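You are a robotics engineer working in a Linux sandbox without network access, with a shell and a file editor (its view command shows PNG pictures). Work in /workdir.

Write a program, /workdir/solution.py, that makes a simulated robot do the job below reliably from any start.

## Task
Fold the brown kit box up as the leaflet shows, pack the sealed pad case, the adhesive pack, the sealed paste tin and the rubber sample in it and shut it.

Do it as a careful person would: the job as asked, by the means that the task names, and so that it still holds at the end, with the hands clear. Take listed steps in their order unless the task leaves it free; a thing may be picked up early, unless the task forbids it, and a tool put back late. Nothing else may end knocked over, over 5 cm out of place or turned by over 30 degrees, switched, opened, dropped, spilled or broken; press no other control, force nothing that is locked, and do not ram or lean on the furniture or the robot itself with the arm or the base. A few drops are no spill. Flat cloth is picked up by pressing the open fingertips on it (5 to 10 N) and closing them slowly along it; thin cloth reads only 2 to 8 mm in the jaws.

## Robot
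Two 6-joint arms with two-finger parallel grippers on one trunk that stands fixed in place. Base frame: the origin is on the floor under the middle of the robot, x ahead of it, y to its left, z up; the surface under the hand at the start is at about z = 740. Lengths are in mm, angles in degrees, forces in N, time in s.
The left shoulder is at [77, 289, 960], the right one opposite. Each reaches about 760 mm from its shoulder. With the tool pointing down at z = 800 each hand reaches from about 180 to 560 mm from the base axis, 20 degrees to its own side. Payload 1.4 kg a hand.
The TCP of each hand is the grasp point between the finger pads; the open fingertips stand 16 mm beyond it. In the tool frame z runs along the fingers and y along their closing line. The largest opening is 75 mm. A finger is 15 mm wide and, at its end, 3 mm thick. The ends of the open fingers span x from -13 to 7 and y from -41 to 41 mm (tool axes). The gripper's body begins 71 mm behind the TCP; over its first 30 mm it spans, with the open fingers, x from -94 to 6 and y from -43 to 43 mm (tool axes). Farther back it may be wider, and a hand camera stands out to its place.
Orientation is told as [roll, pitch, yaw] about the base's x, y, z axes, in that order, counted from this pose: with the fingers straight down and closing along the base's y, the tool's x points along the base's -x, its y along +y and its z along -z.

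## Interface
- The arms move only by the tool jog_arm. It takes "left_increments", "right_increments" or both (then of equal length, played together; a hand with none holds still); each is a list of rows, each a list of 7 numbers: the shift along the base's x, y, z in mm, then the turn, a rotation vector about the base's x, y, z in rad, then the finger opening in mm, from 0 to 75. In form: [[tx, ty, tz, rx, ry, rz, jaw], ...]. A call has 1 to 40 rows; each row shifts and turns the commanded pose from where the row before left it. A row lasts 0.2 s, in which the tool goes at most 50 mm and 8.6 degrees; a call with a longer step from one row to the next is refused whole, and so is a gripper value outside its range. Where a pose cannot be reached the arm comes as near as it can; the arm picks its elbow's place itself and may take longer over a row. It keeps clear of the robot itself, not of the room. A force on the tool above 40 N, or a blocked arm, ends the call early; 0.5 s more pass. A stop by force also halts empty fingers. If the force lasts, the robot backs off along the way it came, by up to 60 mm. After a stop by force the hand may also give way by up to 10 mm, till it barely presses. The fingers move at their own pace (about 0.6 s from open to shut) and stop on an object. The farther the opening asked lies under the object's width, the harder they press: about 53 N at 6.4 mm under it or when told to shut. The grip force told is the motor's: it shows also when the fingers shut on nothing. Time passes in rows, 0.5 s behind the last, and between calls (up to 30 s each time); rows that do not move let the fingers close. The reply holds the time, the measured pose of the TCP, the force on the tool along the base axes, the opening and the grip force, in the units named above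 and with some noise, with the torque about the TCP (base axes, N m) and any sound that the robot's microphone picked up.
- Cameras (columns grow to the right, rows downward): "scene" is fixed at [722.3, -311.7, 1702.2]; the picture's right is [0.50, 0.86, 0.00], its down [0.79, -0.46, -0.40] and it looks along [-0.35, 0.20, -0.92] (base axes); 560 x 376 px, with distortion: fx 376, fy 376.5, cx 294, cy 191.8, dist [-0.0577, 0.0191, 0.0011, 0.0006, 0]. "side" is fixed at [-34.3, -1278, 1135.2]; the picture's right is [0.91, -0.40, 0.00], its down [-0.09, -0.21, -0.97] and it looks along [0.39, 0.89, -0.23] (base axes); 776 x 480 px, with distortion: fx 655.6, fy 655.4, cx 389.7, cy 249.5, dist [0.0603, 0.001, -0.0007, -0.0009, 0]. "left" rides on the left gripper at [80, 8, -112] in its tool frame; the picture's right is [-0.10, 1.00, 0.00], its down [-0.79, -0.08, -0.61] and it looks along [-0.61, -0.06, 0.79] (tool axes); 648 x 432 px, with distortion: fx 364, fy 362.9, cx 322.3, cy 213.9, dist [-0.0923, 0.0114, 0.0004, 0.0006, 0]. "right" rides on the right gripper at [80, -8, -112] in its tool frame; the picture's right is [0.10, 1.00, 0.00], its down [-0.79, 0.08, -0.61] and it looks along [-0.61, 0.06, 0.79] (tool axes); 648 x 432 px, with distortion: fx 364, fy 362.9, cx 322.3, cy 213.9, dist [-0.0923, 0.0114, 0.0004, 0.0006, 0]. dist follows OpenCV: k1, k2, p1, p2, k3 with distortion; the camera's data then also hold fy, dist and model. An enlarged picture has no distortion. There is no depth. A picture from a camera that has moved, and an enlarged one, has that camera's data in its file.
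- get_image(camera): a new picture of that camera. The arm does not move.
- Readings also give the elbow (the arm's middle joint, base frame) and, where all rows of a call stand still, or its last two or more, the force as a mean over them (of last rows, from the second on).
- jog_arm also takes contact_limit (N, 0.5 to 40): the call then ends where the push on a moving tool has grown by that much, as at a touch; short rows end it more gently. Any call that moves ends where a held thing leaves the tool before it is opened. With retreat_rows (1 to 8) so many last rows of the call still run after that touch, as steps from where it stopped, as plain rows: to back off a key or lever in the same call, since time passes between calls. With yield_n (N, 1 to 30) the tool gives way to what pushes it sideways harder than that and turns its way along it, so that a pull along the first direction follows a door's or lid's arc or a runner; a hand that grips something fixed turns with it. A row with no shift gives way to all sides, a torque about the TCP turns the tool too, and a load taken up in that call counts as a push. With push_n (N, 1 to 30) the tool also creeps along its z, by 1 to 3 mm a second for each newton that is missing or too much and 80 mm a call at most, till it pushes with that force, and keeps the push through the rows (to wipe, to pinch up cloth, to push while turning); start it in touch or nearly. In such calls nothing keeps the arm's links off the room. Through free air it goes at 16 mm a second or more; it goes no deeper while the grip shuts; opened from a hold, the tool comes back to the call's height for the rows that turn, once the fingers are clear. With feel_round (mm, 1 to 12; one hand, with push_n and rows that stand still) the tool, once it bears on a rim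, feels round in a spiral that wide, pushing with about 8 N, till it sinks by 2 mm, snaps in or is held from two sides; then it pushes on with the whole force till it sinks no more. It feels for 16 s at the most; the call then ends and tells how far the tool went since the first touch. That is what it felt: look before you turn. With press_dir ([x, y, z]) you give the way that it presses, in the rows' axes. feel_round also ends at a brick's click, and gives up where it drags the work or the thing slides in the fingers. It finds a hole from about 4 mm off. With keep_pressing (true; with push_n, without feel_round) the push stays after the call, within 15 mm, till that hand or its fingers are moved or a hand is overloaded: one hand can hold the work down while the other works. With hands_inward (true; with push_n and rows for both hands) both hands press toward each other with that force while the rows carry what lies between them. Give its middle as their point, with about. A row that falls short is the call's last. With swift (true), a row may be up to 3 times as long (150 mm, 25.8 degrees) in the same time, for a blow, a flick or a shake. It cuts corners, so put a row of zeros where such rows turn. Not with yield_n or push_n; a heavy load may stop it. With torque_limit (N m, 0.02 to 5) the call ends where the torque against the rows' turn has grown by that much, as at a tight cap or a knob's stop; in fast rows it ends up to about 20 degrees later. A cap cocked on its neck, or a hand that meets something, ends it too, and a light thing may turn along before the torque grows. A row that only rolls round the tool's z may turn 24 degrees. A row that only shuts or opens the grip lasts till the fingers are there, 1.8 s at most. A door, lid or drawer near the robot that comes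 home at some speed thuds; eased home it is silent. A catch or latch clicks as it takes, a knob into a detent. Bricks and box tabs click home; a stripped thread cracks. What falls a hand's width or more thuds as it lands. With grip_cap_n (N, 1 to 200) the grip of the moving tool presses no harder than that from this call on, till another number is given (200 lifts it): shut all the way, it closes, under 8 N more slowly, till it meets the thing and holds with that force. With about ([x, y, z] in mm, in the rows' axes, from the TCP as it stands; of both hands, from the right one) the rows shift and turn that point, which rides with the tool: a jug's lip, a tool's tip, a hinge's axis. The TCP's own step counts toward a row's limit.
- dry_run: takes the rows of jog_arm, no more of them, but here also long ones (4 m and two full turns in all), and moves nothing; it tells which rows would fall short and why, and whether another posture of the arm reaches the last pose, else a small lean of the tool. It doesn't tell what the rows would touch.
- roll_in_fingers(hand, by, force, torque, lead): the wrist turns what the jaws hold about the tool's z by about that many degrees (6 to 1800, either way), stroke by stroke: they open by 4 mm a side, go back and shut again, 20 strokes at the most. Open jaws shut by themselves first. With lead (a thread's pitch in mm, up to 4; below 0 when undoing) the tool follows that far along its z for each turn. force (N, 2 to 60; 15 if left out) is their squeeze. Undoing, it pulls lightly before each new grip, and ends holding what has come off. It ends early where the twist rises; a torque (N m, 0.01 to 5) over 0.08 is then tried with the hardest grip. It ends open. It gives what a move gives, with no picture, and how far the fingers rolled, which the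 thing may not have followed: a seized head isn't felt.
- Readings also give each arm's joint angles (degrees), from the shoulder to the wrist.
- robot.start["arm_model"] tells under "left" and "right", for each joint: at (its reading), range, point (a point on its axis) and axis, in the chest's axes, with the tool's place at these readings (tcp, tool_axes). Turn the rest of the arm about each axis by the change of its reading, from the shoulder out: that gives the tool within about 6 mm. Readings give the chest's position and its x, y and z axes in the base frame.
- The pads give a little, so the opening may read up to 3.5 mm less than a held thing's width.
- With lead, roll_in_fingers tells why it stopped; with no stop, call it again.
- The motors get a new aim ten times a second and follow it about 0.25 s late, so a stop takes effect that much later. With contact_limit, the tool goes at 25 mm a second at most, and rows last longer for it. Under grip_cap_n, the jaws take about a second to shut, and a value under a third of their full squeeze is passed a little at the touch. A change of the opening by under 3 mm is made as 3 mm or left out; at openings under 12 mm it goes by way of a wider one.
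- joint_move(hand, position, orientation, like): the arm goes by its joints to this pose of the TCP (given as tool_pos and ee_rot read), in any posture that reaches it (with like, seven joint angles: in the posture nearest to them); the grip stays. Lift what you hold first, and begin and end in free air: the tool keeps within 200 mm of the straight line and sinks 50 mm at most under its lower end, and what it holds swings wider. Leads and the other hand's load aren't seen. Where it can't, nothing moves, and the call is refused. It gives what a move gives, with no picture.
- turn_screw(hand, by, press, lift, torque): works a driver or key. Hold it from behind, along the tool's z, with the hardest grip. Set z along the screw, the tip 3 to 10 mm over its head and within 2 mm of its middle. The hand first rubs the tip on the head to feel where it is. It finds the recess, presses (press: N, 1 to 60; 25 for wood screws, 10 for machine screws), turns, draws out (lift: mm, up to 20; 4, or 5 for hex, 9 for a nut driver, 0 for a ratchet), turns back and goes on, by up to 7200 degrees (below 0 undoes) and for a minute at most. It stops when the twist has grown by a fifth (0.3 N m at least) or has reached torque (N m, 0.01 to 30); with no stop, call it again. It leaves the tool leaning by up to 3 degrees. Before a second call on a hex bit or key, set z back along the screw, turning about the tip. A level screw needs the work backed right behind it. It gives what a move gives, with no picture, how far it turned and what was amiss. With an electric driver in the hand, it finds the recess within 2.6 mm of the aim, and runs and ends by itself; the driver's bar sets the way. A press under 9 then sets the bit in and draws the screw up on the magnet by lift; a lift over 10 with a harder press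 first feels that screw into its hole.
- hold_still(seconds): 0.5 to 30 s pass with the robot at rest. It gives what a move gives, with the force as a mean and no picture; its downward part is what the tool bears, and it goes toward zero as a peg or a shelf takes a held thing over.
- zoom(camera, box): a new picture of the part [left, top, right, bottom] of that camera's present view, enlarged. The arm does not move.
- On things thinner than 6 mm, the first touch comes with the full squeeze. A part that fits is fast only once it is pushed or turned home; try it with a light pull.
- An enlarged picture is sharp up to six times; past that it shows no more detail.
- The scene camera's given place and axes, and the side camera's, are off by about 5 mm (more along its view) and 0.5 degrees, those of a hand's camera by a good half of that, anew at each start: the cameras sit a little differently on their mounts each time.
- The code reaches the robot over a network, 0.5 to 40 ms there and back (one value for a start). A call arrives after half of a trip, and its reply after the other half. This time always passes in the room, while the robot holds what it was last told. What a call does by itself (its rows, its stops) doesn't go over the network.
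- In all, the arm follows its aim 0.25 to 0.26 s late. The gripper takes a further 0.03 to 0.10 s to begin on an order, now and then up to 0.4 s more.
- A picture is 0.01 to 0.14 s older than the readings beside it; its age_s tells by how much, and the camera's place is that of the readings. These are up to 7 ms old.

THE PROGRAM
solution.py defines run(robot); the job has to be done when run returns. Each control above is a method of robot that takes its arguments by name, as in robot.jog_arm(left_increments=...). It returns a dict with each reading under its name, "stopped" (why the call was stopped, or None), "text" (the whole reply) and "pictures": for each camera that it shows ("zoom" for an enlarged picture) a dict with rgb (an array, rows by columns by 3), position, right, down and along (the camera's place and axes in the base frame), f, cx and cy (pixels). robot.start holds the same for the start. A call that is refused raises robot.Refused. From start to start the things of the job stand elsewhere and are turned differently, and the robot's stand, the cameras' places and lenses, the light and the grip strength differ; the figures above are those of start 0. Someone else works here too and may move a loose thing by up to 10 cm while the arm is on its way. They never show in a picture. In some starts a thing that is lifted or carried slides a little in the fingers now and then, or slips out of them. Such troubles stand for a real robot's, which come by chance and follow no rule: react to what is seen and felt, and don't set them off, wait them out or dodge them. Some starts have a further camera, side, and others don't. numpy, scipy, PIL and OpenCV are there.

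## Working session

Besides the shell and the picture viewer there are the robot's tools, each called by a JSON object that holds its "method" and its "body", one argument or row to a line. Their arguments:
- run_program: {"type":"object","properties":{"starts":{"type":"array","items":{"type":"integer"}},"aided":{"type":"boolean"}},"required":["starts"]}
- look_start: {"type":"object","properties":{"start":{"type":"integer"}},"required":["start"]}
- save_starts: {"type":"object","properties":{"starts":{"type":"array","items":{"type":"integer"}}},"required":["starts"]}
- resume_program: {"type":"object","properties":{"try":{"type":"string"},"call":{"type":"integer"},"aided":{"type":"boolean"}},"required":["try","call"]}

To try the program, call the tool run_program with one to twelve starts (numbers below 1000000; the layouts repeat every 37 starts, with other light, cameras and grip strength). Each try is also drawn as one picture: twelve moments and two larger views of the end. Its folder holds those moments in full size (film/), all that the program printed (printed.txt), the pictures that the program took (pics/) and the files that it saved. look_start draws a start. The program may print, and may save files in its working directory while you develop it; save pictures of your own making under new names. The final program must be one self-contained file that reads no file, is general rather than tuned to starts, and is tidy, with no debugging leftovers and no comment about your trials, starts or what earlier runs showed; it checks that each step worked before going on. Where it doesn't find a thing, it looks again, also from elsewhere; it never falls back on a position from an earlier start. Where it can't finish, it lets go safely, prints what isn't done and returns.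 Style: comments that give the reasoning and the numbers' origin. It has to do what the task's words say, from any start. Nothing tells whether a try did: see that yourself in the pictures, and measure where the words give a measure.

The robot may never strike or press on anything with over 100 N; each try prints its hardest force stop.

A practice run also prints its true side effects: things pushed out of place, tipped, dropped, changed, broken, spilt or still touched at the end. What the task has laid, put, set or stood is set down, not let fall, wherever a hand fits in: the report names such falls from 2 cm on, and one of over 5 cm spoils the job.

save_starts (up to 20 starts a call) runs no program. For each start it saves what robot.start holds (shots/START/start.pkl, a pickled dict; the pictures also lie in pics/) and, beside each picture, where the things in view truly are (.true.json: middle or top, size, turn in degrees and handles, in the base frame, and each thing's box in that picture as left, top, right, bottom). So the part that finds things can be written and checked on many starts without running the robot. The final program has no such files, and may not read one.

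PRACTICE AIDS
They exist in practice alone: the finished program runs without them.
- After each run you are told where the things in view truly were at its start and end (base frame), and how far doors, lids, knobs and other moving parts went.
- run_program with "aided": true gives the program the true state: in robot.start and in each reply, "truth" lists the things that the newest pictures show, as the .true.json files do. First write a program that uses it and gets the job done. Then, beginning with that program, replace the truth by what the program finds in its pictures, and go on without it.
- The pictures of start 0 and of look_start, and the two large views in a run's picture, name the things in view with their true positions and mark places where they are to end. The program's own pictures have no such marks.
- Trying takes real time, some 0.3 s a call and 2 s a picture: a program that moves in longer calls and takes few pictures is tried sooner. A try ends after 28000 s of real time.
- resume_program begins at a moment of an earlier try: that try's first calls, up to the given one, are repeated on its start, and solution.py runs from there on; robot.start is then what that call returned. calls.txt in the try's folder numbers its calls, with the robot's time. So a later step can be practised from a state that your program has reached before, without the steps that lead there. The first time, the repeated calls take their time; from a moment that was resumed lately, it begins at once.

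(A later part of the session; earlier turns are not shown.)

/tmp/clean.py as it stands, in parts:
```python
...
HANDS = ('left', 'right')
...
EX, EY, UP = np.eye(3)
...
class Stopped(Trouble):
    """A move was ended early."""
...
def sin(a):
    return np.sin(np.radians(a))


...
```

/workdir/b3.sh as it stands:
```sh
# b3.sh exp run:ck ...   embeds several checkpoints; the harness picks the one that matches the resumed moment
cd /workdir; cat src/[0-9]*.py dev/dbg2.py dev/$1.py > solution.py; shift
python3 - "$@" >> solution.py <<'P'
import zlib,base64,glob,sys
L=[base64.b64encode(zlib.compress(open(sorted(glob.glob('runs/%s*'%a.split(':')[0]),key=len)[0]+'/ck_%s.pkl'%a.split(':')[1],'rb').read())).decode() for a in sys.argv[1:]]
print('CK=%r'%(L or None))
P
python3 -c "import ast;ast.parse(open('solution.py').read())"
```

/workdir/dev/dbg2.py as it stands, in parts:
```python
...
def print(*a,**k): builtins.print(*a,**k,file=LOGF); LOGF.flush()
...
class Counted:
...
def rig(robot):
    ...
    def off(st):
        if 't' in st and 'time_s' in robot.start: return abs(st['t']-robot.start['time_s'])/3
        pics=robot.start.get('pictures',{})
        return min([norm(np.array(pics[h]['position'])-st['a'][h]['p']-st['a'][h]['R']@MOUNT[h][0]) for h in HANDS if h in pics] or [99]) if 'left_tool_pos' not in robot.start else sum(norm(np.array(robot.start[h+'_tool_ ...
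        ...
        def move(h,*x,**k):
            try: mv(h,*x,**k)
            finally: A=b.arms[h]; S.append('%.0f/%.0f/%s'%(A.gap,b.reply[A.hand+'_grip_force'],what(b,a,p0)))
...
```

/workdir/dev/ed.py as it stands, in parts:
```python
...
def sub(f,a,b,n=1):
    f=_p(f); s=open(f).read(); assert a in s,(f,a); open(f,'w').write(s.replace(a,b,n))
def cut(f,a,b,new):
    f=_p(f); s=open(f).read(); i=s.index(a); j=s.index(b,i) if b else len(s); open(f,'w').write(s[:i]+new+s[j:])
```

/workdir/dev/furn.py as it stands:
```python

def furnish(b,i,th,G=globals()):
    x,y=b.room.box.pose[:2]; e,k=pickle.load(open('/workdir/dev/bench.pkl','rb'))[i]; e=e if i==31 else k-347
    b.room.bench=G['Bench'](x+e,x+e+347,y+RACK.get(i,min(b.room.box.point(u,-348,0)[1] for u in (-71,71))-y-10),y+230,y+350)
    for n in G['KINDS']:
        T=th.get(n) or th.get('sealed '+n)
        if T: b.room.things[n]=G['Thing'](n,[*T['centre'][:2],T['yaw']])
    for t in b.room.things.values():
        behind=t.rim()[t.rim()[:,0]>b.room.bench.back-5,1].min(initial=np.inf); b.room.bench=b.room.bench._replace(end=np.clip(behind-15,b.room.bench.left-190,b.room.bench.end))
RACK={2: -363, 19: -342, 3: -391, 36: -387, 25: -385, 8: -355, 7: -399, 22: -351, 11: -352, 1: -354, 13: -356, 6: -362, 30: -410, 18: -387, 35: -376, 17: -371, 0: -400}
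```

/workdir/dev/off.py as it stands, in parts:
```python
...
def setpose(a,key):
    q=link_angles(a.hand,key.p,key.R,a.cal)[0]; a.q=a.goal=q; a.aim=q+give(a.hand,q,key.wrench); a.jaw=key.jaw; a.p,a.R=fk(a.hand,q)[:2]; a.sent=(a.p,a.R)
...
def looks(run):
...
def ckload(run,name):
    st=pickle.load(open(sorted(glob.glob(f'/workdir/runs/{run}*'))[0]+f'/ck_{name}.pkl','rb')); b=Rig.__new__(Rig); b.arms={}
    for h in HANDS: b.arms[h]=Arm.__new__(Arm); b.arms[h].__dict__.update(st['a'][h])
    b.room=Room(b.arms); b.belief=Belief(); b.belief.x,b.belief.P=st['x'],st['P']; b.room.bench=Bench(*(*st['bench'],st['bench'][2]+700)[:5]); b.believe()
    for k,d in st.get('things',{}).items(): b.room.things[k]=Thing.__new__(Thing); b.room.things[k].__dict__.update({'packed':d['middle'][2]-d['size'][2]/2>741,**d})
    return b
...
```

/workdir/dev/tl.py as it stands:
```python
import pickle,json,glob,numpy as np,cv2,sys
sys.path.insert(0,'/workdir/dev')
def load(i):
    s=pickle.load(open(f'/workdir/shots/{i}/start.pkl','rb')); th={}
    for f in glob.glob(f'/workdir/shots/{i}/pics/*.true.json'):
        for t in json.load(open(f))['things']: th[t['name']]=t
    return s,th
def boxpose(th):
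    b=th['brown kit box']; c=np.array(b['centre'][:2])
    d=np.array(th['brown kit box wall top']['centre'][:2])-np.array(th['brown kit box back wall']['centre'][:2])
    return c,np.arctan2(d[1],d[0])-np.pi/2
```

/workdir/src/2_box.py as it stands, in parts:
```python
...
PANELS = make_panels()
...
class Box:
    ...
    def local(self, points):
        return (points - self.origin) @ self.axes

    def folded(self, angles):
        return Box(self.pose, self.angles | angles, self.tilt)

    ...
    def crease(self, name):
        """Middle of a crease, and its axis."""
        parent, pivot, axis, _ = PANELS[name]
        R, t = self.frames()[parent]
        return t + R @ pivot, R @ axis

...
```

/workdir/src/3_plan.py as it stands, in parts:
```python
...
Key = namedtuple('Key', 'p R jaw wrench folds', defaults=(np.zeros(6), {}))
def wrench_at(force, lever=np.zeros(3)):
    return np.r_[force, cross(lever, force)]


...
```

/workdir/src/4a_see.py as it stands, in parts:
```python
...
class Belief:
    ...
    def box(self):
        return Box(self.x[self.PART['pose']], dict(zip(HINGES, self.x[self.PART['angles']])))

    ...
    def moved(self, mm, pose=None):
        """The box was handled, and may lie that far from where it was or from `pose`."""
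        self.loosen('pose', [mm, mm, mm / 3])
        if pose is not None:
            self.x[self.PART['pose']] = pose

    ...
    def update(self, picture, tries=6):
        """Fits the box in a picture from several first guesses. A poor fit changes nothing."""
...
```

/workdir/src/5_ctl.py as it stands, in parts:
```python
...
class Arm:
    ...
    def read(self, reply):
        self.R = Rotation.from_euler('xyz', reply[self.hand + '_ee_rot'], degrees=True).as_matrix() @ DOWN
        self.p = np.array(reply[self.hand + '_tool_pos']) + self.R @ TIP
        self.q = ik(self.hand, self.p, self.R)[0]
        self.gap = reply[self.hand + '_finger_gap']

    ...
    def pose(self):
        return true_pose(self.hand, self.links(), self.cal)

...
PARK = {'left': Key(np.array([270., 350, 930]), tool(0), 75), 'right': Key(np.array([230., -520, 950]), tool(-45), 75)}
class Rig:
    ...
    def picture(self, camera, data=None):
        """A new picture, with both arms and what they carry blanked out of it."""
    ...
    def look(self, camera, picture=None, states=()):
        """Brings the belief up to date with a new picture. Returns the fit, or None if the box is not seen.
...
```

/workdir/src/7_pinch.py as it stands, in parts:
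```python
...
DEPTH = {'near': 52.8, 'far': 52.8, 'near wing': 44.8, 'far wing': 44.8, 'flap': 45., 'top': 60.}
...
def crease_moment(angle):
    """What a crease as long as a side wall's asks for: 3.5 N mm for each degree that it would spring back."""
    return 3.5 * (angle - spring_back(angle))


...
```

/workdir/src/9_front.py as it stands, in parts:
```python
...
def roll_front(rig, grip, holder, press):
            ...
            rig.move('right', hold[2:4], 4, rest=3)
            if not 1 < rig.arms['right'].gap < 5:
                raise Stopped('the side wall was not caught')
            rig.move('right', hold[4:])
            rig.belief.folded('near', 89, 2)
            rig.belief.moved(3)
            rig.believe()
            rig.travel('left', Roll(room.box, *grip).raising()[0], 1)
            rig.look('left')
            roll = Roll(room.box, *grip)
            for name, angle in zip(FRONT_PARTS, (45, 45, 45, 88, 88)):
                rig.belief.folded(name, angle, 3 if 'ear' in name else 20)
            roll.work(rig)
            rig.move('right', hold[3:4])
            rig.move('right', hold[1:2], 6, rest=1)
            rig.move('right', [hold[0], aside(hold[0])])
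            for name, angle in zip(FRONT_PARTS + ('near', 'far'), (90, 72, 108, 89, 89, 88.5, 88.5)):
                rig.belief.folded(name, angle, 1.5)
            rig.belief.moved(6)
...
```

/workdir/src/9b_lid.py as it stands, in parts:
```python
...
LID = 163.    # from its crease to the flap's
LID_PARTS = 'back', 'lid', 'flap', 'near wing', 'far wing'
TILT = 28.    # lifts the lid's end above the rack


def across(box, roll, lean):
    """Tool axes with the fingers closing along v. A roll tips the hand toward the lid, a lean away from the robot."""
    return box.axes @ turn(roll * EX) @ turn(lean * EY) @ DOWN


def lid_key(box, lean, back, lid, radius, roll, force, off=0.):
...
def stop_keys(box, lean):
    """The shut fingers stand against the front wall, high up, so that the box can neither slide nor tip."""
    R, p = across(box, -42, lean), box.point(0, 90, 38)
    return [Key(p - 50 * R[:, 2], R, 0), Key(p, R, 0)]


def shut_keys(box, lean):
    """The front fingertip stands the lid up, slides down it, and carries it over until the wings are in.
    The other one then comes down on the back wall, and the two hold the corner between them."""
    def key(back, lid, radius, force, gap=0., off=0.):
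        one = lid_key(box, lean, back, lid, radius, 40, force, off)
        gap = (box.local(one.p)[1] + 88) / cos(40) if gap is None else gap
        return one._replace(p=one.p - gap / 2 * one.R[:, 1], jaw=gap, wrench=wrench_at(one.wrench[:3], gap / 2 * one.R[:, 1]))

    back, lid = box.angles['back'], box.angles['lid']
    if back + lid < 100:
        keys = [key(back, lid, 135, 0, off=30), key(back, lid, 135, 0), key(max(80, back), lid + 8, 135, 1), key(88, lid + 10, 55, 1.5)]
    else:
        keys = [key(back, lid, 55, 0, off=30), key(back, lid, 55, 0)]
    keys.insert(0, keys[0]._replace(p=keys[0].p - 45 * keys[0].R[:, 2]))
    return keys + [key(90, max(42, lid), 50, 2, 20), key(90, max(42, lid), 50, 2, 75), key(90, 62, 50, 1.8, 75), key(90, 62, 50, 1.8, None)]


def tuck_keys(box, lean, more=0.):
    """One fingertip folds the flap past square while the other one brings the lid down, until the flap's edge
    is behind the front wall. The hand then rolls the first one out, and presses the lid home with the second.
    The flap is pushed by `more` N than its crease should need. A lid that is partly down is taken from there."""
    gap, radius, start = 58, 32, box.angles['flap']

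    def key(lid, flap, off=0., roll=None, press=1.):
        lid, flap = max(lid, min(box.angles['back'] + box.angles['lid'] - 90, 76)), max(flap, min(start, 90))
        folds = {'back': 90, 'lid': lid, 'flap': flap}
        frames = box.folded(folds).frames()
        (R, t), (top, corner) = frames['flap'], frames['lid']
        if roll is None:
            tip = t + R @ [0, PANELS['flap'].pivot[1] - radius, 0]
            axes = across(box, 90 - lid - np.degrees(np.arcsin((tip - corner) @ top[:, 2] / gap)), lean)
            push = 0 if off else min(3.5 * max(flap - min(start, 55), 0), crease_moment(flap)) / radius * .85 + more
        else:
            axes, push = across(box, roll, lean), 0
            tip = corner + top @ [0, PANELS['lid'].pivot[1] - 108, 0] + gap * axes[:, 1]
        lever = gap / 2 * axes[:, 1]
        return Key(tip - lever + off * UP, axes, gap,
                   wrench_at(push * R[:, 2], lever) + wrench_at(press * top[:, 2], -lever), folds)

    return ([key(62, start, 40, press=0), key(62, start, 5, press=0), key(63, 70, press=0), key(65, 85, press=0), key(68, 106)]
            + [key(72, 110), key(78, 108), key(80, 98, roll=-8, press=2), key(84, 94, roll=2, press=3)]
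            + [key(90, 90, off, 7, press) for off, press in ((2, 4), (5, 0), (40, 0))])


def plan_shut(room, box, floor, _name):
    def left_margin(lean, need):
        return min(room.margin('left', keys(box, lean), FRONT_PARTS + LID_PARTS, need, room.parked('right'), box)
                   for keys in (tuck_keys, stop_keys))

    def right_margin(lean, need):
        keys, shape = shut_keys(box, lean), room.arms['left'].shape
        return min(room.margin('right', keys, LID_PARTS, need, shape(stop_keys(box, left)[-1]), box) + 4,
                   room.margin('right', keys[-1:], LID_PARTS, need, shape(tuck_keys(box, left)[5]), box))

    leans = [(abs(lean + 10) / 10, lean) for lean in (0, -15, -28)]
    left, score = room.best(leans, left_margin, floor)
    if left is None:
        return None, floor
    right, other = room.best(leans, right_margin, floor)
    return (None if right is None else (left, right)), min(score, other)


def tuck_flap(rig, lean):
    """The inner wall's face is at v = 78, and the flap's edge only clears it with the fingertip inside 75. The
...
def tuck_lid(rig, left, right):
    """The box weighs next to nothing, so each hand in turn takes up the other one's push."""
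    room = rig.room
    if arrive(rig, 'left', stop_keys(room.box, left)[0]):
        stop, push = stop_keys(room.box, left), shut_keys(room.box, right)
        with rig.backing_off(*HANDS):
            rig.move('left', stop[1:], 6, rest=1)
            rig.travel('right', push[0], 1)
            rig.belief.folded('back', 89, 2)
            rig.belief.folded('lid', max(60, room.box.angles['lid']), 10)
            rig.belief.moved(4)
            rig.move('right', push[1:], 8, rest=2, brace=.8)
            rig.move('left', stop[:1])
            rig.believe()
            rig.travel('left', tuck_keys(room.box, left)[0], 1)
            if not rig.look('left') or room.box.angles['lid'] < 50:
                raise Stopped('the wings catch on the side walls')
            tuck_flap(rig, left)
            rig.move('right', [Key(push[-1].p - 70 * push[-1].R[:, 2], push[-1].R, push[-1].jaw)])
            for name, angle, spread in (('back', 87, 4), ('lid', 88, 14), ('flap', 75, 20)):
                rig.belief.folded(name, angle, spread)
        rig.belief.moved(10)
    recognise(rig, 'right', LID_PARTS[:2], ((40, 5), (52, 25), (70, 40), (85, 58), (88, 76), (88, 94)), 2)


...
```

```bash
cd /workdir; cat dev/ed.py; cat > /tmp/e1.py <<'E'
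exec(open('/workdir/dev/ed.py').read())
cut('9b_lid','def tuck_keys(','def plan_shut(','''def hook_keys(box, lean):
    """A shallow flap hands a push on its face on to the lid, which sinks. So the front pad takes it by its edge,
    9 mm above the fingertip, and leads that round with a push that aims at the lid's crease."""
    gap, start = 75, box.angles['flap']

    def key(lid, flap, clear=0., off=0.):
        folds = {'back': 90, 'lid': lid, 'flap': flap}
        frames = box.folded(folds).frames()
        (R, t), (top, corner) = frames['flap'], frames['lid']
        edge = t + R @ [0, PANELS['flap'].pivot[1] - DEPTH['flap'], 0]
        tip, aim = edge + clear * box.axes[:, 1] - 9 * UP, corner + top @ PANELS['lid'].pivot - edge
        axes = across(box, 90 - lid - np.degrees(np.arcsin(((tip - corner) @ top[:, 2] + 3) / gap)), lean)
        push = min(3.5 * (flap - start), crease_moment(flap)) / (LID * DEPTH['flap'] * sin(flap)) * aim
        return Key(tip - gap / 2 * axes[:, 1] + off * UP, axes, gap, wrench_at(push, gap / 2 * axes[:, 1]), folds)

    lid = max(62, lid_angle(box))
    return [key(lid, start, 7, 45), key(lid, start, 7), key(lid, start + 4), key(65, 85)]


def tuck_keys(box, lean, more=0.):
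    """One fingertip folds the flap past square while the other one brings the lid down, until the flap's edge
    is behind the front wall. The hand then rolls the first one out, and presses the lid home with the second.
    The flap is pushed by `more` N than its crease should need. A lid that is partly down is taken from there."""
    gap, radius, start = 58, 32, box.angles['flap']

    def key(lid, flap, off=0., roll=None, press=1.):
        lid, flap = max(lid, min(lid_angle(box), 76) * (start >= SHALLOW)), max(flap, min(start, 90))
        folds = {'back': 90, 'lid': lid, 'flap': flap}
        frames = box.folded(folds).frames()
        (R, t), (top, corner) = frames['flap'], frames['lid']
        if roll is None:
            tip = t + R @ [0, PANELS['flap'].pivot[1] - radius, 0]
            axes = across(box, 90 - lid - np.degrees(np.arcsin((tip - corner) @ top[:, 2] / gap)), lean)
            push = 0 if off else min(3.5 * max(flap - min(start, 55), 0), crease_moment(flap)) / radius * .85 + more
        else:
            axes, push = across(box, roll, lean), 0
            tip = corner + top @ [0, PANELS['lid'].pivot[1] - 108, 0] + gap * axes[:, 1]
        lever = gap / 2 * axes[:, 1]
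        return Key(tip - lever + off * UP, axes, gap,
                   wrench_at(push * R[:, 2], lever) + wrench_at(press * top[:, 2], -lever), folds)

    by_face = [key(62, start, 40, press=0), key(62, start, 5, press=0), key(63, 70, press=0), key(65, 85, press=0)]
    return ((hook_keys(box, lean) if start < SHALLOW else by_face)
            + [key(68, 106), key(72, 110), key(78, 108), key(80, 98, roll=-8, press=2), key(84, 94, roll=2, press=3)]
            + [key(90, 90, off, 7, press) for off, press in ((2, 4), (5, 0), (40, 0))])


''')
sub('9b_lid','''TILT = 28.    # lifts the lid's end above the rack
''','''TILT = 28.    # lifts the lid's end above the rack
SHALLOW = 47.    # below this a fingertip's friction of 0.3 may slip on the flap's face


def lid_angle(box):
    """The lid's angle to an upright back wall."""
    return box.angles['back'] + box.angles['lid'] - 90
''')
sub('9b_lid','def shut_keys(box, lean):','def shut_keys(box, lean, end=62.):')
sub('9b_lid','key(90, 62, 50, 1.8, 75), key(90, 62, 50, 1.8, None)]','key(90, end, 50, 1.8, 75), key(90, end, 50, 1.8, None)]')
sub('9b_lid','''            tuck_flap(rig, left)
''','''            if lid_angle(room.box) > 66 and room.box.angles['flap'] < 80:    # too low for the flap to swing in
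                rig.move('right', shut_keys(planned, right, 124 - lid_angle(room.box))[-1:], 4, rest=2)
                rig.belief.folded('lid', room.box.angles['lid'] - 5, 8)
                rig.look('left')
            tuck_flap(rig, left)
''')
sub('9b_lid','''        stop, push = stop_keys(room.box, left), shut_keys(room.box, right)
''','''        planned = room.box
        stop, push = stop_keys(planned, left), shut_keys(planned, right)
''')
sub('9b_lid','''        rig.look('left')
        p, R = arm.pose()
''','''        rig.look('left', states=[{'flap': 48, 'lid': 80}])
        if room.box.angles['flap'] < 65:
            raise Stopped('the flap did not fold')
        p, R = arm.pose()
''')
E
python3 /tmp/e1.py; grep -n "def folded" -A12 src/4a_see.py; grep -n "^def frames\|def frames" -A16 src/2_box.py; sed -n 1,45p src/2_box.py
cat > /tmp/t1.py <<'E'
exec(open('/workdir/dev/off.py').read())
import sys
for run in sys.argv[1:]:
    for name,make,truth,x1 in looks(run):
        p,b=make()
        a=b.box().angles
        if not(name.endswith('left') and abs(a['flap']-99)<.5): continue
        out=[]
        b1=deepcopy(b); f=b1.update(p); out.append((round(f.share,2),round(f.score),*[round(b1.box().angles[k]) for k in('back','lid','flap')]))
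        b1=deepcopy(b); b1.folded('flap',48,12); b1.folded('lid',80,12); b1.moved(5); f=b1.update(p,2); out.append((round(f.share,2),round(f.score),*[round(b1.box().angles[k]) for k in('back','lid','flap')]))
        print(run,name,out,truth if len(str(truth))<60 else [round(truth[k]) for k in('back','lid','flap')] if isinstance(truth,dict) else type(truth))
E
python3 /tmp/t1.py 107_start175 107_start171 107_start179 107_start164 107_start153 107_start169 107_start176 107_start177 107_start180 107_start181 107_start182 107_start158 2>&1 | cut -c1-200
```

```text
def _p(f): return '/workdir/'+f if '.' in f else f'/workdir/src/{f}.py'
def sub(f,a,b,n=1):
    f=_p(f); s=open(f).read(); assert a in s,(f,a); open(f,'w').write(s.replace(a,b,n))
def cut(f,a,b,new):
    f=_p(f); s=open(f).read(); i=s.index(a); j=s.index(b,i) if b else len(s); open(f,'w').write(s[:i]+new+s[j:])
191:    def folded(self, name, angle, spread):
192-        i = self.PART['angles'][HINGES.index(name)]
193-        self.P[i], self.P[:, i] = 0, 0
194-        self.x[i], self.P[i, i] = angle, spread ** 2
195-
196-    def locked(self, *names):
197-        """These creases are held square by the tabs from now on."""
198-        for name in names:
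199-            self.folded(name, 89.5, .2)
200-            self.loose[HINGES.index(name)] = False
201-
202-    def camera(self, picture, x=None):
203-        cal = (self.x if x is None else x)[self.PART[picture.camera]]
75:    def frames(self):
76-        """For each panel the turn and shift that take its points from the flat blank to the base frame."""
77-        frames = {'floor': (self.axes, self.origin)}
78-        for name in HINGES:
79-            parent, pivot, axis, _ = PANELS[name]
80-            Rp, tp = frames[parent]
81-            R = Rp @ turn(np.asarray(self.angles[name], float)[..., None] * axis)
82-            frames[name] = R, tp + Rp @ pivot - R @ pivot
83-        return frames
84-
85-    def crease(self, name):
86-        """Middle of a crease, and its axis."""
87-        parent, pivot, axis, _ = PANELS[name]
88-        R, t = self.frames()[parent]
89-        return t + R @ pivot, R @ axis
90-
91-    def distances(self, points):


# ---------------------------------------------------------------- the box
# Box frame: origin on the table under the floor's middle, u across the blank (away from the robot),
# v along it toward the front wall. The outline was measured in pictures of the flat blank.

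Panel = namedtuple('Panel', 'parent pivot axis outline')
CARD = 3.
FLOOR = TABLE + CARD


def make_panels():
    def both(half):
        return half + [(-u, v) for u, v in half[::-1]]

    panels = {
        'floor': (None, (0, 0), (1, 0), both([(91.5, -86.5), (91.5, 86.5)])),
        'front': ('floor', (0, 86.5), (1, 0), both([(92.7, 86.5), (92.7, 139.5)])),
        'top': ('front', (0, 139.5), (1, 0), both([(88.9, 139.5), (88.5, 146.3)])),
        'inner': ('top', (0, 146.3), (1, 0),
                  both([(88.5, 146.3), (85.7, 196.7), (67.5, 196.7), (65.7, 199.5), (35, 199.5), (33.2, 196.7)])),
        'back': ('floor', (0, -86.5), (-1, 0), both([(91.7, -139.8), (91.7, -86.5)])),
        'lid': ('back', (0, -139.8), (-1, 0), both([(88, -302.8), (88, -139.8)])),
        'flap': ('lid', (0, -302.8), (-1, 0), both([(70.6, -347.8), (82.2, -302.8)])),
    }
    wall = [(91.5, -83.5), (144.3, -83.5), (144.3, 83.5), (91.5, 83.5)]
    ear = [(94.8, 83.3), (142.5, 83.3), (142.5, 122.7), (132.4, 142.7), (94.8, 142.7)]
    wing = [(88, -296.3), (131.8, -279), (131.8, -195.5), (123.5, -178), (114.3, -163.5), (105, -154),
            (96, -147.5), (88, -146.5)]
    for name, s in (('near', -1), ('far', 1)):
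        def mirrored(outline, t=1):
            return [(s * u, t * v) for u, v in outline][::s * t]

        panels[name] = ('floor', (s * 91.5, 0), (0, -s), mirrored(wall))
        panels[name + ' front ear'] = (name, (s * 118.6, 83.3), (1, 0), mirrored(ear))
        panels[name + ' back ear'] = (name, (s * 118.6, -83.3), (-1, 0), mirrored(ear, -1))
        panels[name + ' wing'] = ('lid', (s * 87, -237), (0, -s), mirrored(wing))
    return {name: Panel(parent, np.array([*pivot, CARD / 2]), np.array([*axis, 0.]), np.array(outline, float))
            for name, (parent, pivot, axis, outline) in panels.items()}


PANELS = make_panels()
HINGES = list(PANELS)[1:]


107_start175 859_left [(np.float64(0.48), 0, 90, 71, 99), (np.float64(0.78), 58, 90, 81, 45)] [89, 81, 44]
107_start175 859_left [(np.float64(0.7), 59, 91, 76, 100), (np.float64(0.75), 57, 90, 81, 45)] [89, 81, 44]
107_start175 880_left [(np.float64(0.56), 9, 90, 78, 99), (np.float64(0.8), 67, 90, 85, 45)] [87, 88, 45]
107_start175 880_left [(np.float64(0.73), 48, 90, 83, 99), (np.float64(0.84), 71, 90, 85, 45)] [87, 88, 45]
107_start175 901_left [(np.float64(0.42), -5, 90, 71, 99), (np.float64(0.77), 60, 90, 80, 45)] [87, 83, 44]
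107_start175 901_left [(np.float64(0.64), 53, 90, 75, 99), (np.float64(0.78), 62, 90, 81, 44)] [87, 83, 44]
107_start175 924_left [(np.float64(0.47), 2, 91, 71, 99), (np.float64(0.84), 69, 91, 79, 42)] [88, 82, 41]
107_start175 924_left [(np.float64(0.69), 65, 91, 75, 100), (np.float64(0.84), 69, 91, 80, 41)] [88, 82, 41]
107_start175 945_left [(np.float64(0.46), 1, 89, 73, 99), (np.float64(0.89), 70, 90, 85, 46)] [87, 87, 43]
107_start175 945_left [(np.float64(0.79), 74, 91, 81, 101), (np.float64(0.94), 76, 90, 85, 46)] [87, 87, 43]
107_start175 971_left [(np.float64(0.34), -10, 89, 71, 99), (np.float64(0.81), 70, 88, 82, 46)] [87, 85, 44]
107_start175 971_left [(np.float64(0.8), 78, 105, 77, 101), (np.float64(0.86), 75, 88, 83, 44)] [87, 85, 44]
107_start175 992_left [(np.float64(0.48), 4, 89, 71, 99), (np.float64(0.93), 73, 89, 82, 45)] [87, 84, 44]
107_start175 992_left [(np.float64(0.78), 63, 82, 88, 67), (np.float64(0.93), 74, 91, 80, 45)] [87, 84, 44]
107_start175 1017_left [(np.float64(0.57), 4, 91, 74, 99), (np.float64(0.84), 62, 93, 82, 36)] [88, 86, 35]
107_start175 1017_left [(np.float64(0.84), 74, 86, 85, 103), (np.float64(0.81), 66, 86, 85, 48)] [88, 86, 35]
107_start175 1057_left [(np.float64(0.64), 25, 86, 74, 83), (np.float64(0.81), 69, 89, 86, 45)] [87, 88, 44]
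107_start175 1057_left [(np.float64(0.71), 48, 90, 80, 80), (np.float64(0.81), 71, 90, 86, 44)] [87, 88, 44]
107_start175 1083_left [(np.float64(0.83), 50, 90, 84, 99), (np.float64(0.84), 61, 90, 85, 41)] [87, 88, 37]
107_start175 1083_left [(np.float64(0.84), 76, 110, 76, 106), (np.float64(0.78), 61, 86, 89, 63)] [87, 88, 37]
107_start171 868_left [(np.float64(0.79), 73, 89, 73, 96), (np.float64(0.88), 69, 87, 76, 82)] [86, 76, 92]
107_start171 870_left [(np.float64(0.88), 80, 89, 73, 103), (np.float64(0.91), 74, 88, 74, 84)] [86, 76, 111]
107_start179 1028_left [(np.float64(0.67), 62, 88, 72, 91), (np.float64(0.75), 56, 88, 96, 64)] [86, 75, 85]
107_start179 1028_left [(np.float64(0.78), 71, 97, 58, 94), (np.float64(0.74), 67, 84, 78, 79)] [86, 75, 85]
107_start179 1030_left [(np.float64(0.69), 59, 96, 70, 92), (np.float64(0.75), 60, 97, 91, 65)] [86, 74, 106]
107_start179 1030_left [(np.float64(0.76), 71, 113, 81, 100), (np.float64(0.76), 69, 113, 81, 69)] [86, 74, 106]
107_start164 918_left [(np.float64(0.79), 83, 89, 70, 92), (np.float64(0.75), 66, 89, 94, 67)] [88, 71, 90]
107_start164 920_left [(np.float64(0.77), 89, 89, 70, 99), (np.float64(0.83), 80, 89, 70, 83)] [88, 70, 102]
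107_start153 807_left [(np.float64(0.76), 69, 89, 71, 86), (np.float64(0.74), 58, 90, 92, 69)] [88, 72, 97]
107_start153 807_left [(np.float64(0.85), 75, 89, 72, 98), (np.float64(0.73), 62, 88, 73, 84)] [88, 72, 97]
107_start153 809_left [(np.float64(0.76), 68, 90, 71, 86), (np.float64(0.75), 59, 90, 91, 67)] [88, 72, 107]
107_start153 809_left [(np.float64(0.88), 75, 88, 58, 100), (np.float64(0.78), 64, 88, 73, 84)] [88, 72, 107]
107_start169 822_left [(np.float64(0.9), 81, 96, 65, 84), (np.float64(0.8), 78, 97, 91, 56)] [87, 73, 103]
107_start169 824_left [(np.float64(0.85), 72, 96, 65, 84), (np.float64(0.78), 73, 96, 93, 50)] [87, 73, 119]
107_start169 849_left [(np.float64(0.51), 7, 72, 83, 99), (np.float64(0.65), 60, 72, 87, 45)] [91, 68, 91]
107_start169 849_left [(np.float64(0.51), 11, 72, 83, 99), (np.float64(0.65), 60, 72, 87, 45)] [91, 68, 91]
107_start169 872_left [(np.float64(0.88), 81, 89, 74, 83), (np.float64(0.77), 70, 88, 76, 81)] [86, 78, 105]
107_start176 760_left [(np.float64(0.77), 70, 88, 71, 98), (np.float64(0.56), 16, 90, 80, 48)] [86, 73, 82]
107_start176 762_left [(np.float64(0.86), 95, 88, 69, 99), (np.float64(0.76), 77, 87, 70, 92)] [86, 71, 113]
107_start177 881_left [(np.float64(0.78), 81, 89, 71, 84), (np.float64(0.72), 63, 89, 96, 63)] [88, 72, 91]
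107_start177 881_left [(np.float64(0.83), 87, 88, 73, 91), (np.float64(0.75), 76, 87, 74, 82)] [88, 72, 91]
107_start177 883_left [(np.float64(0.78), 79, 89, 71, 85), (np.float64(0.75), 75, 89, 72, 84)] [87, 73, 110]
107_start177 883_left [(np.float64(0.81), 83, 88, 72, 84), (np.float64(0.8), 80, 87, 74, 82)] [87, 73, 110]
107_start180 984_left [(np.float64(0.77), 79, 90, 71, 94), (np.float64(0.83), 81, 90, 72, 85)] [90, 71, 92]
107_start180 984_left [(np.float64(0.78), 87, 89, 72, 94), (np.float64(0.8), 77, 90, 72, 85)] [90, 71, 92]
107_start180 986_left [(np.float64(0.86), 87, 90, 71, 86), (np.float64(0.76), 70, 90, 73, 94)] [90, 71, 109]
107_start180 986_left [(np.float64(0.77), 75, 117, 80, 100), (np.float64(0.85), 77, 89, 73, 85)] [90, 71, 109]
107_start181 832_left [(np.float64(0.91), 93, 89, 68, 103), (np.float64(0.76), 67, 90, 100, 56)] [89, 67, 102]
107_start182 805_left [(np.float64(0.78), 72, 89, 71, 85), (np.float64(0.7), 61, 88, 72, 83)] [87, 72, 96]
107_start182 805_left [(np.float64(0.76), 70, 97, 58, 94), (np.float64(0.75), 68, 86, 75, 81)] [87, 72, 96]
107_start158 822_left [(np.float64(0.66), 78, 88, 72, 97), (np.float64(0.77), 74, 87, 74, 81)] [87, 73, 99]
107_start158 822_left [(np.float64(0.8), 80, 87, 73, 97), (np.float64(0.76), 74, 86, 76, 81)] [87, 73, 99]
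```

```bash
cd /workdir; grep '^CK' runs/107_start175/log.txt runs/107_start175/printed.txt | cut -c1-100; cat > /tmp/e2.py <<'E'
exec(open('/workdir/dev/ed.py').read())
sub('9b_lid','''        rig.look('left', states=[{'flap': 48, 'lid': 80}])
        if room.box.angles['flap'] < 65:
            raise Stopped('the flap did not fold')
''','''        picture, sunk = rig.picture('left'), deepcopy(rig.belief)
        sunk.folded('flap', 45, 8)
        sunk.folded('lid', 82, 8)
        if sunk.update(picture, 2).score > deepcopy(rig.belief).update(picture).score + 30:
            raise Stopped('the lid sank, and the flap did not fold')
        rig.look('left', picture)
''')
E
python3 /tmp/e2.py; cat > /tmp/t2.py <<'E'
exec(open('/workdir/dev/off.py').read())
b=ckload('107_start175','7'); 
for h in HANDS: setpose(b.arms[h],PARK[h])
box=b.room.box; print(box.pose,box.angles['flap'],box.angles['lid'],box.angles['back'])
for k in tuck_keys(box,-28):
    tip=k.p+k.jaw/2*k.R[:,1]; rear=k.p-k.jaw/2*k.R[:,1]
    print(box.local(tip),box.local(rear),k.jaw,k.wrench[:3],k.folds)
print(plan_shut(b.room,box,-np.inf,'lid'))
for r in (153,164,176,179,181,180,171):
    b=ckload('107_start%d'%r,'7')
    for h in HANDS: setpose(b.arms[h],PARK[h])
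    out=[]
    for f in (42,50):
        out.append(plan_shut(b.room,b.room.box.folded({'flap':f}),-np.inf,'lid'))
    print(r,b.room.box.pose,out)
E
python3 /tmp/t2.py; cat dev/dbg2.py | head -80
```

```text
runs/107_start175/log.txt:CK 1 30 t48
runs/107_start175/log.txt:CK 2 208 t344
runs/107_start175/log.txt:CK 3 312 t610
runs/107_start175/log.txt:CK 4 385 t759
runs/107_start175/log.txt:CK 5 606 t1137
runs/107_start175/log.txt:CK 6 641 t1213
runs/107_start175/log.txt:CK 7 792 t1484
runs/107_start175/log.txt:CK fail 1078 t2396
[ 398.2 -128.6    0.8] 42.75199051391184 1.6389503923242774 36.757846774408755
[  0.  108.3 157.3] [  0.   34.3 169.1] 75 [ 0. -0. -0.] {'back': 90, 'lid': 62, 'flap': np.float64(42.75199051391184)}
[  0.  108.3 112.3] [  0.   34.3 124.1] 75 [ 0. -0. -0.] {'back': 90, 'lid': 62, 'flap': np.float64(42.75199051391184)}
[ -0.  100.5 109.3] [ -0.   26.3 119.9] 75 [ 0.  -0.5 -0.2] {'back': 90, 'lid': 62, 'flap': np.float64(46.75199051391184)}
[-0.  85.  76.5] [ -0.  17. 108.] 75 [ 0.  -3.  -0.5] {'back': 90, 'lid': 65, 'flap': 85}
[-0.  69.5 84.2] [-0.  12.8 96.5] 58 [ 0.1 -3.7 -1.4] {'back': 90, 'lid': 68, 'flap': 106}
[-0.  68.9 73.1] [-0.  13.  88.7] 58 [ 0.1 -3.9 -0.8] {'back': 90, 'lid': 72, 'flap': 110}
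[ 0.  71.1 56.7] [ 0.  17.3 78.4] 58 [ 0.1 -3.9 -0.5] {'back': 90, 'lid': 78, 'flap': 108}
[-0. 77. 67.] [ 0.  19.6 75. ] 58 [-0.   0.3 -2. ] {'back': 90, 'lid': 80, 'flap': 98}
[ 0.  78.7 69.6] [-0.  20.8 67.6] 58 [-0.   0.3 -3. ] {'back': 90, 'lid': 84, 'flap': 94}
[-0.  79.1 65.4] [-0.  21.5 58.3] 58 [-0.  0. -4.] {'back': 90, 'lid': 90, 'flap': 90}
[-0.  79.1 68.4] [-0.  21.5 61.3] 58 [ 0.  0. -0.] {'back': 90, 'lid': 90, 'flap': 90}
[ -0.   79.1 103.4] [-0.  21.5 96.3] 58 [ 0.  0. -0.] {'back': 90, 'lid': 90, 'flap': 90}
((-28, -15), np.float64(2.4717610645796704))
153 [361.4 -91.9   0.4] [((-15, 0), np.float64(4.631744190102992)), ((-15, -15), 7.5)]
164 [ 357.6 -103.    -0.7] [((-15, 0), np.float64(0.6768558410755734)), ((-15, 0), np.float64(6.300260468950039))]
176 [415.9 -19.3 -24.6] [((-15, 0), np.float64(3.4124462393802126)), ((-15, 0), 7.0)]
179 [367.6 -14.2 -13.1] [((-15, 0), 7.0), ((-15, 0), 7.0)]
181 [ 324.1 -100.2    0. ] [((0, 0), np.float64(0.5556693028062849)), ((0, 0), np.float64(2.619357032825102))]
180 [ 374.  -131.5   -0.5] [((-15, 0), np.float64(-4.95075326113988)), ((-15, -15), np.float64(-4.95075326113988))]
171 [399.2 -99.3   0.1] [((-28, -15), np.float64(-2.911391966394625)), ((-28, -15), np.float64(4.515057930133668))]

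import pickle,base64,time,zlib,sys
np.set_printoptions(precision=1,suppress=True,linewidth=200)
TN={'right side':'near','left side':'far','right front ear':'near front ear','right back ear':'near back ear','left front ear':'far front ear','left back ear':'far back ear',
 'front wall':'front','wall top':'top','inner wall':'inner','back wall':'back','lid':'lid','lid flap':'flap','right lid wing':'near wing','left lid wing':'far wing'}
DBG=dict(trace=None,looks=False)
import builtins,traceback
cv2.setNumThreads(1)
LOGF=open('log.txt','w')
def print(*a,**k): builtins.print(*a,**k,file=LOGF); LOGF.flush()
def say(*a): print(*a); builtins.print(*a)
class Counted:
    def __init__(s,r,n0): s._r=r; s.n=n0; s.start=r.start; s.Refused=r.Refused; s.T={}; s.note(r.start)
    def note(s,rep):
        s.now={t['name']:t for t in rep.get('truth',[])}; s.T.update(s.now); s.t=rep.get('time_s',getattr(s,'t',0))
        for k,v in rep.items():
            if 'sound' in k or 'hear' in k or 'micro' in k: print('   SOUND',k,v,s.t)
    def __getattr__(s,k):
        f=getattr(s._r,k)
        def g(**kw):
            s.n+=1; rep=f(**kw); s.note(rep); return rep
        return g
def hinges(b,now=False): return {TN[n[14:]]:t['now'] for n,t in (b.robot.now if now else b.robot.T).items() if 'now' in t and n[14:] in TN}
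def short(n): return ''.join(w[0] for w in n.split()) if ' ' in n else n
def ang(b,*names):
    d=hinges(b); return ' '.join('%s=%.0f'%(short(n),d[n]) for n in (names or [n for n in HINGES if abs(d.get(n,0))>1.5]) if n in d)
def errs(b):
    d=hinges(b,True); a=b.room.box.angles.get
    return ' '.join('%s:%.0f/%.0f~%.0f'%(short(n),a(n),d[n],b.belief.doubt(n)) for n in d if abs(a(n)-d[n])>3.5 and abs(a(n)-d[n])>1.5*b.belief.doubt(n))
def ck(b,name):
    pickle.dump(dict(n=b.robot.n,t=b.robot.t,a={h:b.arms[h].__dict__ for h in HANDS},T=b.robot.T,x=b.belief.x,P=b.belief.P,loose=b.belief.loose,clicks=b.clicks,bench=tuple(b.room.bench),extra=getattr(b,'extra',{}),things={k:t.__dict__ for k,t in b.room.things.items()}),open('ck_%s.pkl'%name,'wb')); print('CK',name,b.robot.n,'t%.0f'%b.robot.t)
def restore(b,st):
    b.arms={}; b.clicks=st.get('clicks',0); b.extra=st['extra']
    for h in HANDS: b.arms[h]=Arm.__new__(Arm); b.arms[h].adrift=False; b.arms[h].__dict__.update(st['a'][h])
    b.room=Room(b.arms); b.belief=Belief(); b.belief.x,b.belief.P=st['x'],st['P']; b.belief.loose=st.get('loose',b.belief.loose); b.room.bench=Bench(*(*st['bench'],st['bench'][2]+700)[:5]); b.believe()
    for k,d in st.get('things',{}).items(): b.room.things[k]=Thing.__new__(Thing); b.room.things[k].__dict__.update({'packed':d['middle'][2]-d['size'][2]/2>741,**d})
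def rig(robot):
    sts=[pickle.loads(zlib.decompress(base64.b64decode(c))) for c in ([CK] if isinstance(CK,str) else CK or [])]
    def off(st):
        if 't' in st and 'time_s' in robot.start: return abs(st['t']-robot.start['time_s'])/3
        pics=robot.start.get('pictures',{})
        return min([norm(np.array(pics[h]['position'])-st['a'][h]['p']-st['a'][h]['R']@MOUNT[h][0]) for h in HANDS if h in pics] or [99]) if 'left_tool_pos' not in robot.start else sum(norm(np.array(robot.start[h+'_tool_pos'])-st['a'][h]['p']+st['a'][h]['R']@TIP) for h in HANDS)
    st=min(sts,key=off) if sts else None
    if len(sts)>1: print('ck off',[round(off(s),1) for s in sts])
    r=Counted(robot,st['n'] if st else 0)
    if st is None:
        b=Rig(r); b.extra={}; return b
    b=Rig.__new__(Rig); b.robot=r; b.reply=robot.start; r.T={**st['T'],**r.T}; restore(b,st)
    return b
_send,_update,_look=Rig.send,Belief.update,Rig.look
def _s(b,h,*a,**k):
    try: _send(b,h,*a,**k)
    except Stopped as e: print('  !',b.robot.n,sys._getframe(2).f_code.co_name,str(e).replace('stopped in row','r').replace(' hand','')[:75]); raise
    finally:
        t=DBG['trace'] and DBG['trace'](b)
        if t: print('  ',t)
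LOG=[]
def _u(bel,pic,*a,**k):
    x,P=bel.x.copy(),bel.P.copy(); f=_update(bel,pic,*a,**k); LOG.append((pic.camera,pic.links,np.packbits(pic.free>0),x,P.astype(np.float32),bel.x.copy(),DBG.get('n'))); return f
_picture=Rig.picture
def _p(b,*a,**k): p=_picture(b,*a,**k); DBG['n']=(p.position,hinges(b,True)); return p
def _l(b,cam,*a,**k):
    f=_look(b,cam,*a,**k); e=errs(b)
    if DBG['looks'] or f is None or e and DBG.get('errs'): print('   look',b.robot.n,cam,'%.2f'%f.share if f else 'FAILED',e)
    return f
def dump(): open('looks.pkl','wb').write(zlib.compress(pickle.dumps(LOG)))
Rig.send,Belief.update,Rig.look,Rig.picture=_s,_u,_l,_p
CAMS={}
def zoom_at(b,cam,P,half):
    if cam not in CAMS: CAMS[cam]=b.robot.get_image(camera=cam)['pictures'][cam]
    pic=CAMS[cam]; C=(P-pic['position'])@np.stack([pic['right'],pic['down'],pic['along']],1); u,v=pic['f']*C[:2]/C[2]+[pic['cx'],pic['cy']]; w=half*pic['f']/C[2]; a=pic['rgb'].shape[0]/pic['rgb'].shape[1]
    return b.robot.zoom(camera=cam,box=[float(u-w),float(v-w*a),float(u+w),float(v+w*a)])['pictures']['zoom']
def state(b,h,name):
    A=b.arms[h]; p,R=A.pose(); o,ax=b.room.box.crease(name); out,up=cross(UP,ax),UP; e=R[:,1]*np.sign(R[:,1]@out); i=p-e*A.gap/2-o
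    return 'r%.0f i%.0f,%.0f gap%.1f g%.0f F%.0f a%.0f'%(atan(e@up,e@out),-i@out,i@up+1.5,A.gap,b.reply[A.hand+'_grip_force'],-A.force()[2],hinges(b).get(name,np.nan))
def tipzoom(b,h,out,half=22,both=False):
    A=b.arms[h]; R=A.pose()[1]; s=0 if both else np.sign(R[:,1]@out); place,axes=MOUNT[h]; pic=b.robot.start.get('pictures',{}).get(h) or dict(f=364,cx=322,cy=214)
    C=(np.array([0,s*A.gap/2,-4.])-place)@axes; u,v=pic['f']*C[:2]/C[2]+[pic['cx'],pic['cy']]; w=half*pic['f']/C[2]
    b.robot.zoom(camera=h,box=[float(u-w),float(v-w*2/3),float(u+w),float(v+w*2/3)])
```

```bash
cd /workdir; cat > dev/f2.py <<'E'
exec_f1=1
E
cat dev/f1.py > dev/f2.py; cat >> dev/f2.py <<'E'
_tf=tuck_flap
def tuck_flap(b,lean):
    mv=b.move
    def move(h,ks,*x,**k):
        for i,key in enumerate(ks):
            mv(h,[key],*x,**{**k,'rest':k.get('rest',0)*(i==len(ks)-1)})
            if key.jaw==75: b.robot.get_image(camera='left')
    b.move=move
    try: return _tf(b,lean)
    finally: b.move=mv
E
sh b3.sh f2 107_start175:7
```

```text
(no output)
```

{"method": "resume_program", "body": {
  "try": "107_start175",
  "call": 792,
  "aided": true
}}

```text
start 175: the program ran to its end; ended at 1969 s after 204 calls; force stops 1, the hardest at 40 N; side effects: none; picture: runs/108_start175/film.png
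truly, at the start (base frame, mm): brown kit box middle [498.0, -229.0, 741.0], turned 156.0 degrees; sealed pad case middle [506.0, 41.0, 749.0], turned -11.0 degrees; brown kit box inside top [497.0, -231.0, 743.0], turned 156.0 degrees; adhesive pack middle [625.0, 90.0, 750.0], turned -74.0 degrees; sealed paste tin middle [421.0, 51.0, 749.0], turned -6.0 degrees; rubber sample middle [390.0, 137.0, 749.0], turned 82.0 degrees; brown kit box right back ear middle [345.0, -284.0, 741.0], turned to 0.0 degrees (shut 90.0, open 0.0); brown kit box right side middle [390.0, -181.0, 741.0], turned to 0.0 degrees (shut 90.0, open 0.0); brown kit box back wall middle [452.0, -333.0, 741.0], turned to -0.0 degrees (shut 90.0, open 0.0); brown kit box right lid wing middle [308.0, -391.0, 741.0], turned to 0.0 degrees (shut 90.0, open 0.0); brown kit box right front ear middle [436.0, -79.0, 741.0], turned to -0.0 degrees (shut 90.0, open 0.0); brown kit box lid middle [408.0, -432.0, 741.0], turned to -0.0 degrees (shut 90.0, open 0.0); brown kit box front wall middle [544.0, -126.0, 741.0], turned to -0.0 degrees (shut 90.0, open 0.0); brown kit box wall top middle [556.0, -99.0, 741.0], turned to -0.0 degrees (shut 90.0, open 0.0); brown kit box left back ear middle [560.0, -380.0, 741.0], turned to 0.0 degrees (shut 90.0, open 0.0); brown kit box inner wall middle [568.0, -72.0, 741.0], turned to -0.0 degrees (shut 90.0, open 0.0)
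truly, at the end (base frame, mm): brown kit box middle [442.0, -114.0, 741.0], turned 174.0 degrees; sealed pad case middle [406.0, -76.0, 752.0], turned -73.0 degrees; brown kit box inside top [442.0, -115.0, 743.0], turned 174.0 degrees; adhesive pack middle [471.0, -161.0, 753.0], turned 174.0 degrees; sealed paste tin middle [393.0, -143.0, 752.0], turned -46.0 degrees; rubber sample middle [479.0, -79.0, 752.0], turned 59.0 degrees; bored stopper middle [480.0, -618.0, 762.0], turned -90.0 degrees; bored stopper middle [480.0, -688.0, 762.0], turned -90.0 degrees; ageing tube middle [565.0, -618.0, 803.0], turned -90.0 degrees; bored stopper middle [480.0, -758.0, 762.0], turned -90.0 degrees; ageing tube middle [565.0, -688.0, 803.0], turned -90.0 degrees; tube board middle [520.0, -688.0, 759.0], turned -90.0 degrees; brown kit box right back ear middle [371.0, -189.0, 768.0], turned to 90.1 degrees (shut 90.0, open 0.0); brown kit box right front ear middle [390.0, -24.0, 768.0], turned to 89.6 degrees (shut 90.0, open 0.0); brown kit box back wall middle [433.0, -200.0, 768.0], turned to 88.1 degrees (shut 90.0, open 0.0); ageing tube middle [565.0, -758.0, 803.0], turned -90.0 degrees
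truly, parts that move: brown kit box right back ear turns from 90 (shut) to 0 (open) degrees: 0 at the start, 0 to 165.9 on the way, 90.1 at the end; brown kit box right side turns from 90 (shut) to 0 (open) degrees: 0 at the start, 0 to 116.4 on the way, 89.6 at the end; brown kit box back wall turns from 90 (shut) to 0 (open) degrees: -0 at the start, -2.2 to 90.6 on the way, 88.1 at the end; brown kit box right lid wing turns from 90 (shut) to 0 (open) degrees: 0 at the start, 0 to 157.2 on the way, 88.8 at the end; brown kit box right front ear turns from 90 (shut) to 0 (open) degrees: -0 at the start, -0 to 149 on the way, 89.6 at the end; brown kit box lid turns from 90 (shut) to 0 (open) degrees: -0 at the start, -1.6 to 94 on the way, 94 at the end; brown kit box front wall turns from 90 (shut) to 0 (open) degrees: -0 at the start, -1.5 to 90.5 on the way, 89.5 at the end; brown kit box wall top turns from 90 (shut) to 0 (open) degrees: -0 at the start, -0.1 to 98 on the way, 88.6 at the end
DONE front=90 top=89 inner=91 back=88 lid=94 flap=86 near=90 nfe=90 nbe=90 nw=89 far=90 ffe=90 fbe=90 fw=88
```

```bash
cd /workdir; cat runs/108_start175/log.txt | cut -c1-260
```

```text
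tuck_lid -28 -15 n792 [ 398. -129.    1.]
    l0 38,-1,42 | r58 90,62,42 | l0 90,62,42 | l75 90,62,42 | l75 90,62,43 | l75 90,61,58 |   ! 808 move left: r 7 (left): the held thing left the tool; the commanded pose is now t
l58 86,41,108 | Backing off. left hand: stopped in row 7 (left hand): the held thing left the tool; the commanded pose is now the measured one
l75 84,44,72 | l75 84,43,65 | r75 83,42,67 | r75 78,47,64 |    look 817 scene 0.99 flap:43/56~1
   look 819 right 0.93 flap:43/56~1
=> 47,34,56 d 13 23 -1 t1541
tuck_lid -28 -15 n819 [ 411. -104.    1.]
    l0 47,34,56 | r59 90,63,56 | l0 91,63,56 |    look 829 left 0.73 flap:43/56~1
l75 90,63,56 | l75 90,61,56 | l75 90,61,75 |   ! 836 move left: r 6 (left): the held thing left the tool; the commanded pose is now t
l56 91,47,126 | Backing off. left hand: stopped in row 6 (left hand): the held thing left the tool; the commanded pose is now the measured one
l75 89,49,108 | l75 89,48,100 | r75 89,46,96 | r75 85,47,64 |    look 845 scene 0.97 flap:43/63~1
   look 847 right 0.90 flap:43/64~1
=> 43,33,64 d 8 16 -2 t1610
tuck_lid -28 -15 n847 [422. -87.  -3.]
    l0 43,33,64 | r58 91,63,63 | l0 91,63,63 | l58 91,63,63 | l58 90,65,66 | l58 90,66,84 | l58 90,68,111 |    look 862 left 0.83 flap:99/111~2
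l58 90,73,113 | l58 90,76,114 | l59 89,77,114 | l60 86,75,111 | l61 86,75,108 | l60 86,74,108 | l58 86,70,69 | r58 86,69,67 |    look 873 scene 0.97 lid:36/43~1 flap:96/64~10
=> 50,43,64 d 6 1 -2 t1672
tuck_lid -28 -15 n875 [424. -89.  -4.]
    l0 50,43,64 | r59 91,62,63 | l0 91,62,63 |    look 885 left 0.81 nbe:92/96~1 fbe:91/95~0
l58 91,62,63 | l58 90,66,66 | l58 90,74,66 | l59 89,78,76 |    look 890 left 0.67 flap:81/76~1 nbe:92/96~1 fbe:91/95~0
l59 87,84,63 | l59 87,88,42 | l58 88,86,50 | l58 88,87,45 | l58 89,88,33 | l58 89,87,42 | l58 89,72,50 | r58 88,72,50 |    look 901 scene 0.94 lid:29/54~1
   look 903 right 0.80 flap:72/51~4 lid:32/54~4
=> 52,54,51 d 1 -3 -1 t1755
tuck_lid -28 -15 n905 [428. -92.  -5.]
    l0 52,54,51 | r58 88,56,51 | l0 88,56,51 |    look 914 left 0.74 lid:53/56~2
l57 87,65,51 | l57 87,70,67 | l57 87,77,67 | l57 87,80,74 |    look 919 left 0.75 flap:89/74~2 back:90/87~1 lid:69/80~2
l57 87,85,60 | l57 87,88,46 | l57 88,87,48 | l57 88,88,42 | l57 87,89,30 | l57 88,88,37 | l57 87,76,50 | r59 87,76,50 |    look 930 scene 0.94 lid:28/54~1
=> 53,54,51 d 7 5 0 t1819
Beginning the step anew: the lid does not stay shut
tuck_lid -28 -15 n934 [433. -87.  -5.]
    l0 52,54,51 | r58 86,78,51 | l0 86,78,51 |    look 942 left 0.95 lid:74/78~2 back:90/86~2
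r50 84,64,51 |    look 944 left 0.78 flap:74/51~2 lid:49/64~2
l56 85,72,51 | l56 85,72,51 | l56 86,73,62 | l56 86,76,75 |    look 950 left FAILED lid:49/77~3
l56 86,80,74 | l56 86,80,73 | l56 90,83,57 | l56 90,85,44 | l56 90,87,32 | l56 90,87,32 | l56 86,79,50 | r57 86,79,50 |    look 961 scene 0.92 lid:24/55~2
=> 52,55,51 d 3 -15 -1 t1898
tuck_lid -28 -15 n963 [ 434. -101.   -6.]
    l0 52,55,51 | r58 86,75,51 | l0 86,75,51 |    look 972 left 0.89 lid:71/75~2 back:90/86~2
r55 84,64,51 | l58 84,65,51 | l58 85,72,67 | l58 86,73,84 | l59 86,74,105 |    look 979 left 0.78 flap:94/105~2
l59 86,78,106 | l58 87,83,98 | l58 87,83,92 | l58 87,90,89 | l58 88,94,86 | l58 88,94,86 | l58 88,94,86 | r58 88,94,86 |    look 992 right 0.92 flap:80/86~3
=> 88,94,86 d 5 -11 0 t1964
== shut the lid front=90 top=89 inner=91 back=88 lid=94 flap=86 near=90 nfe=90 nbe=90 nw=89 far=90 ffe=90 fbe=90 fw=88 [ 442. -115.   -7.] [ 442. -114.   -6.] 
CK 8 992 t1964
DONE front=90 top=89 inner=91 back=88 lid=94 flap=86 near=90 nfe=90 nbe=90 nw=89 far=90 ffe=90 fbe=90 fw=88
```

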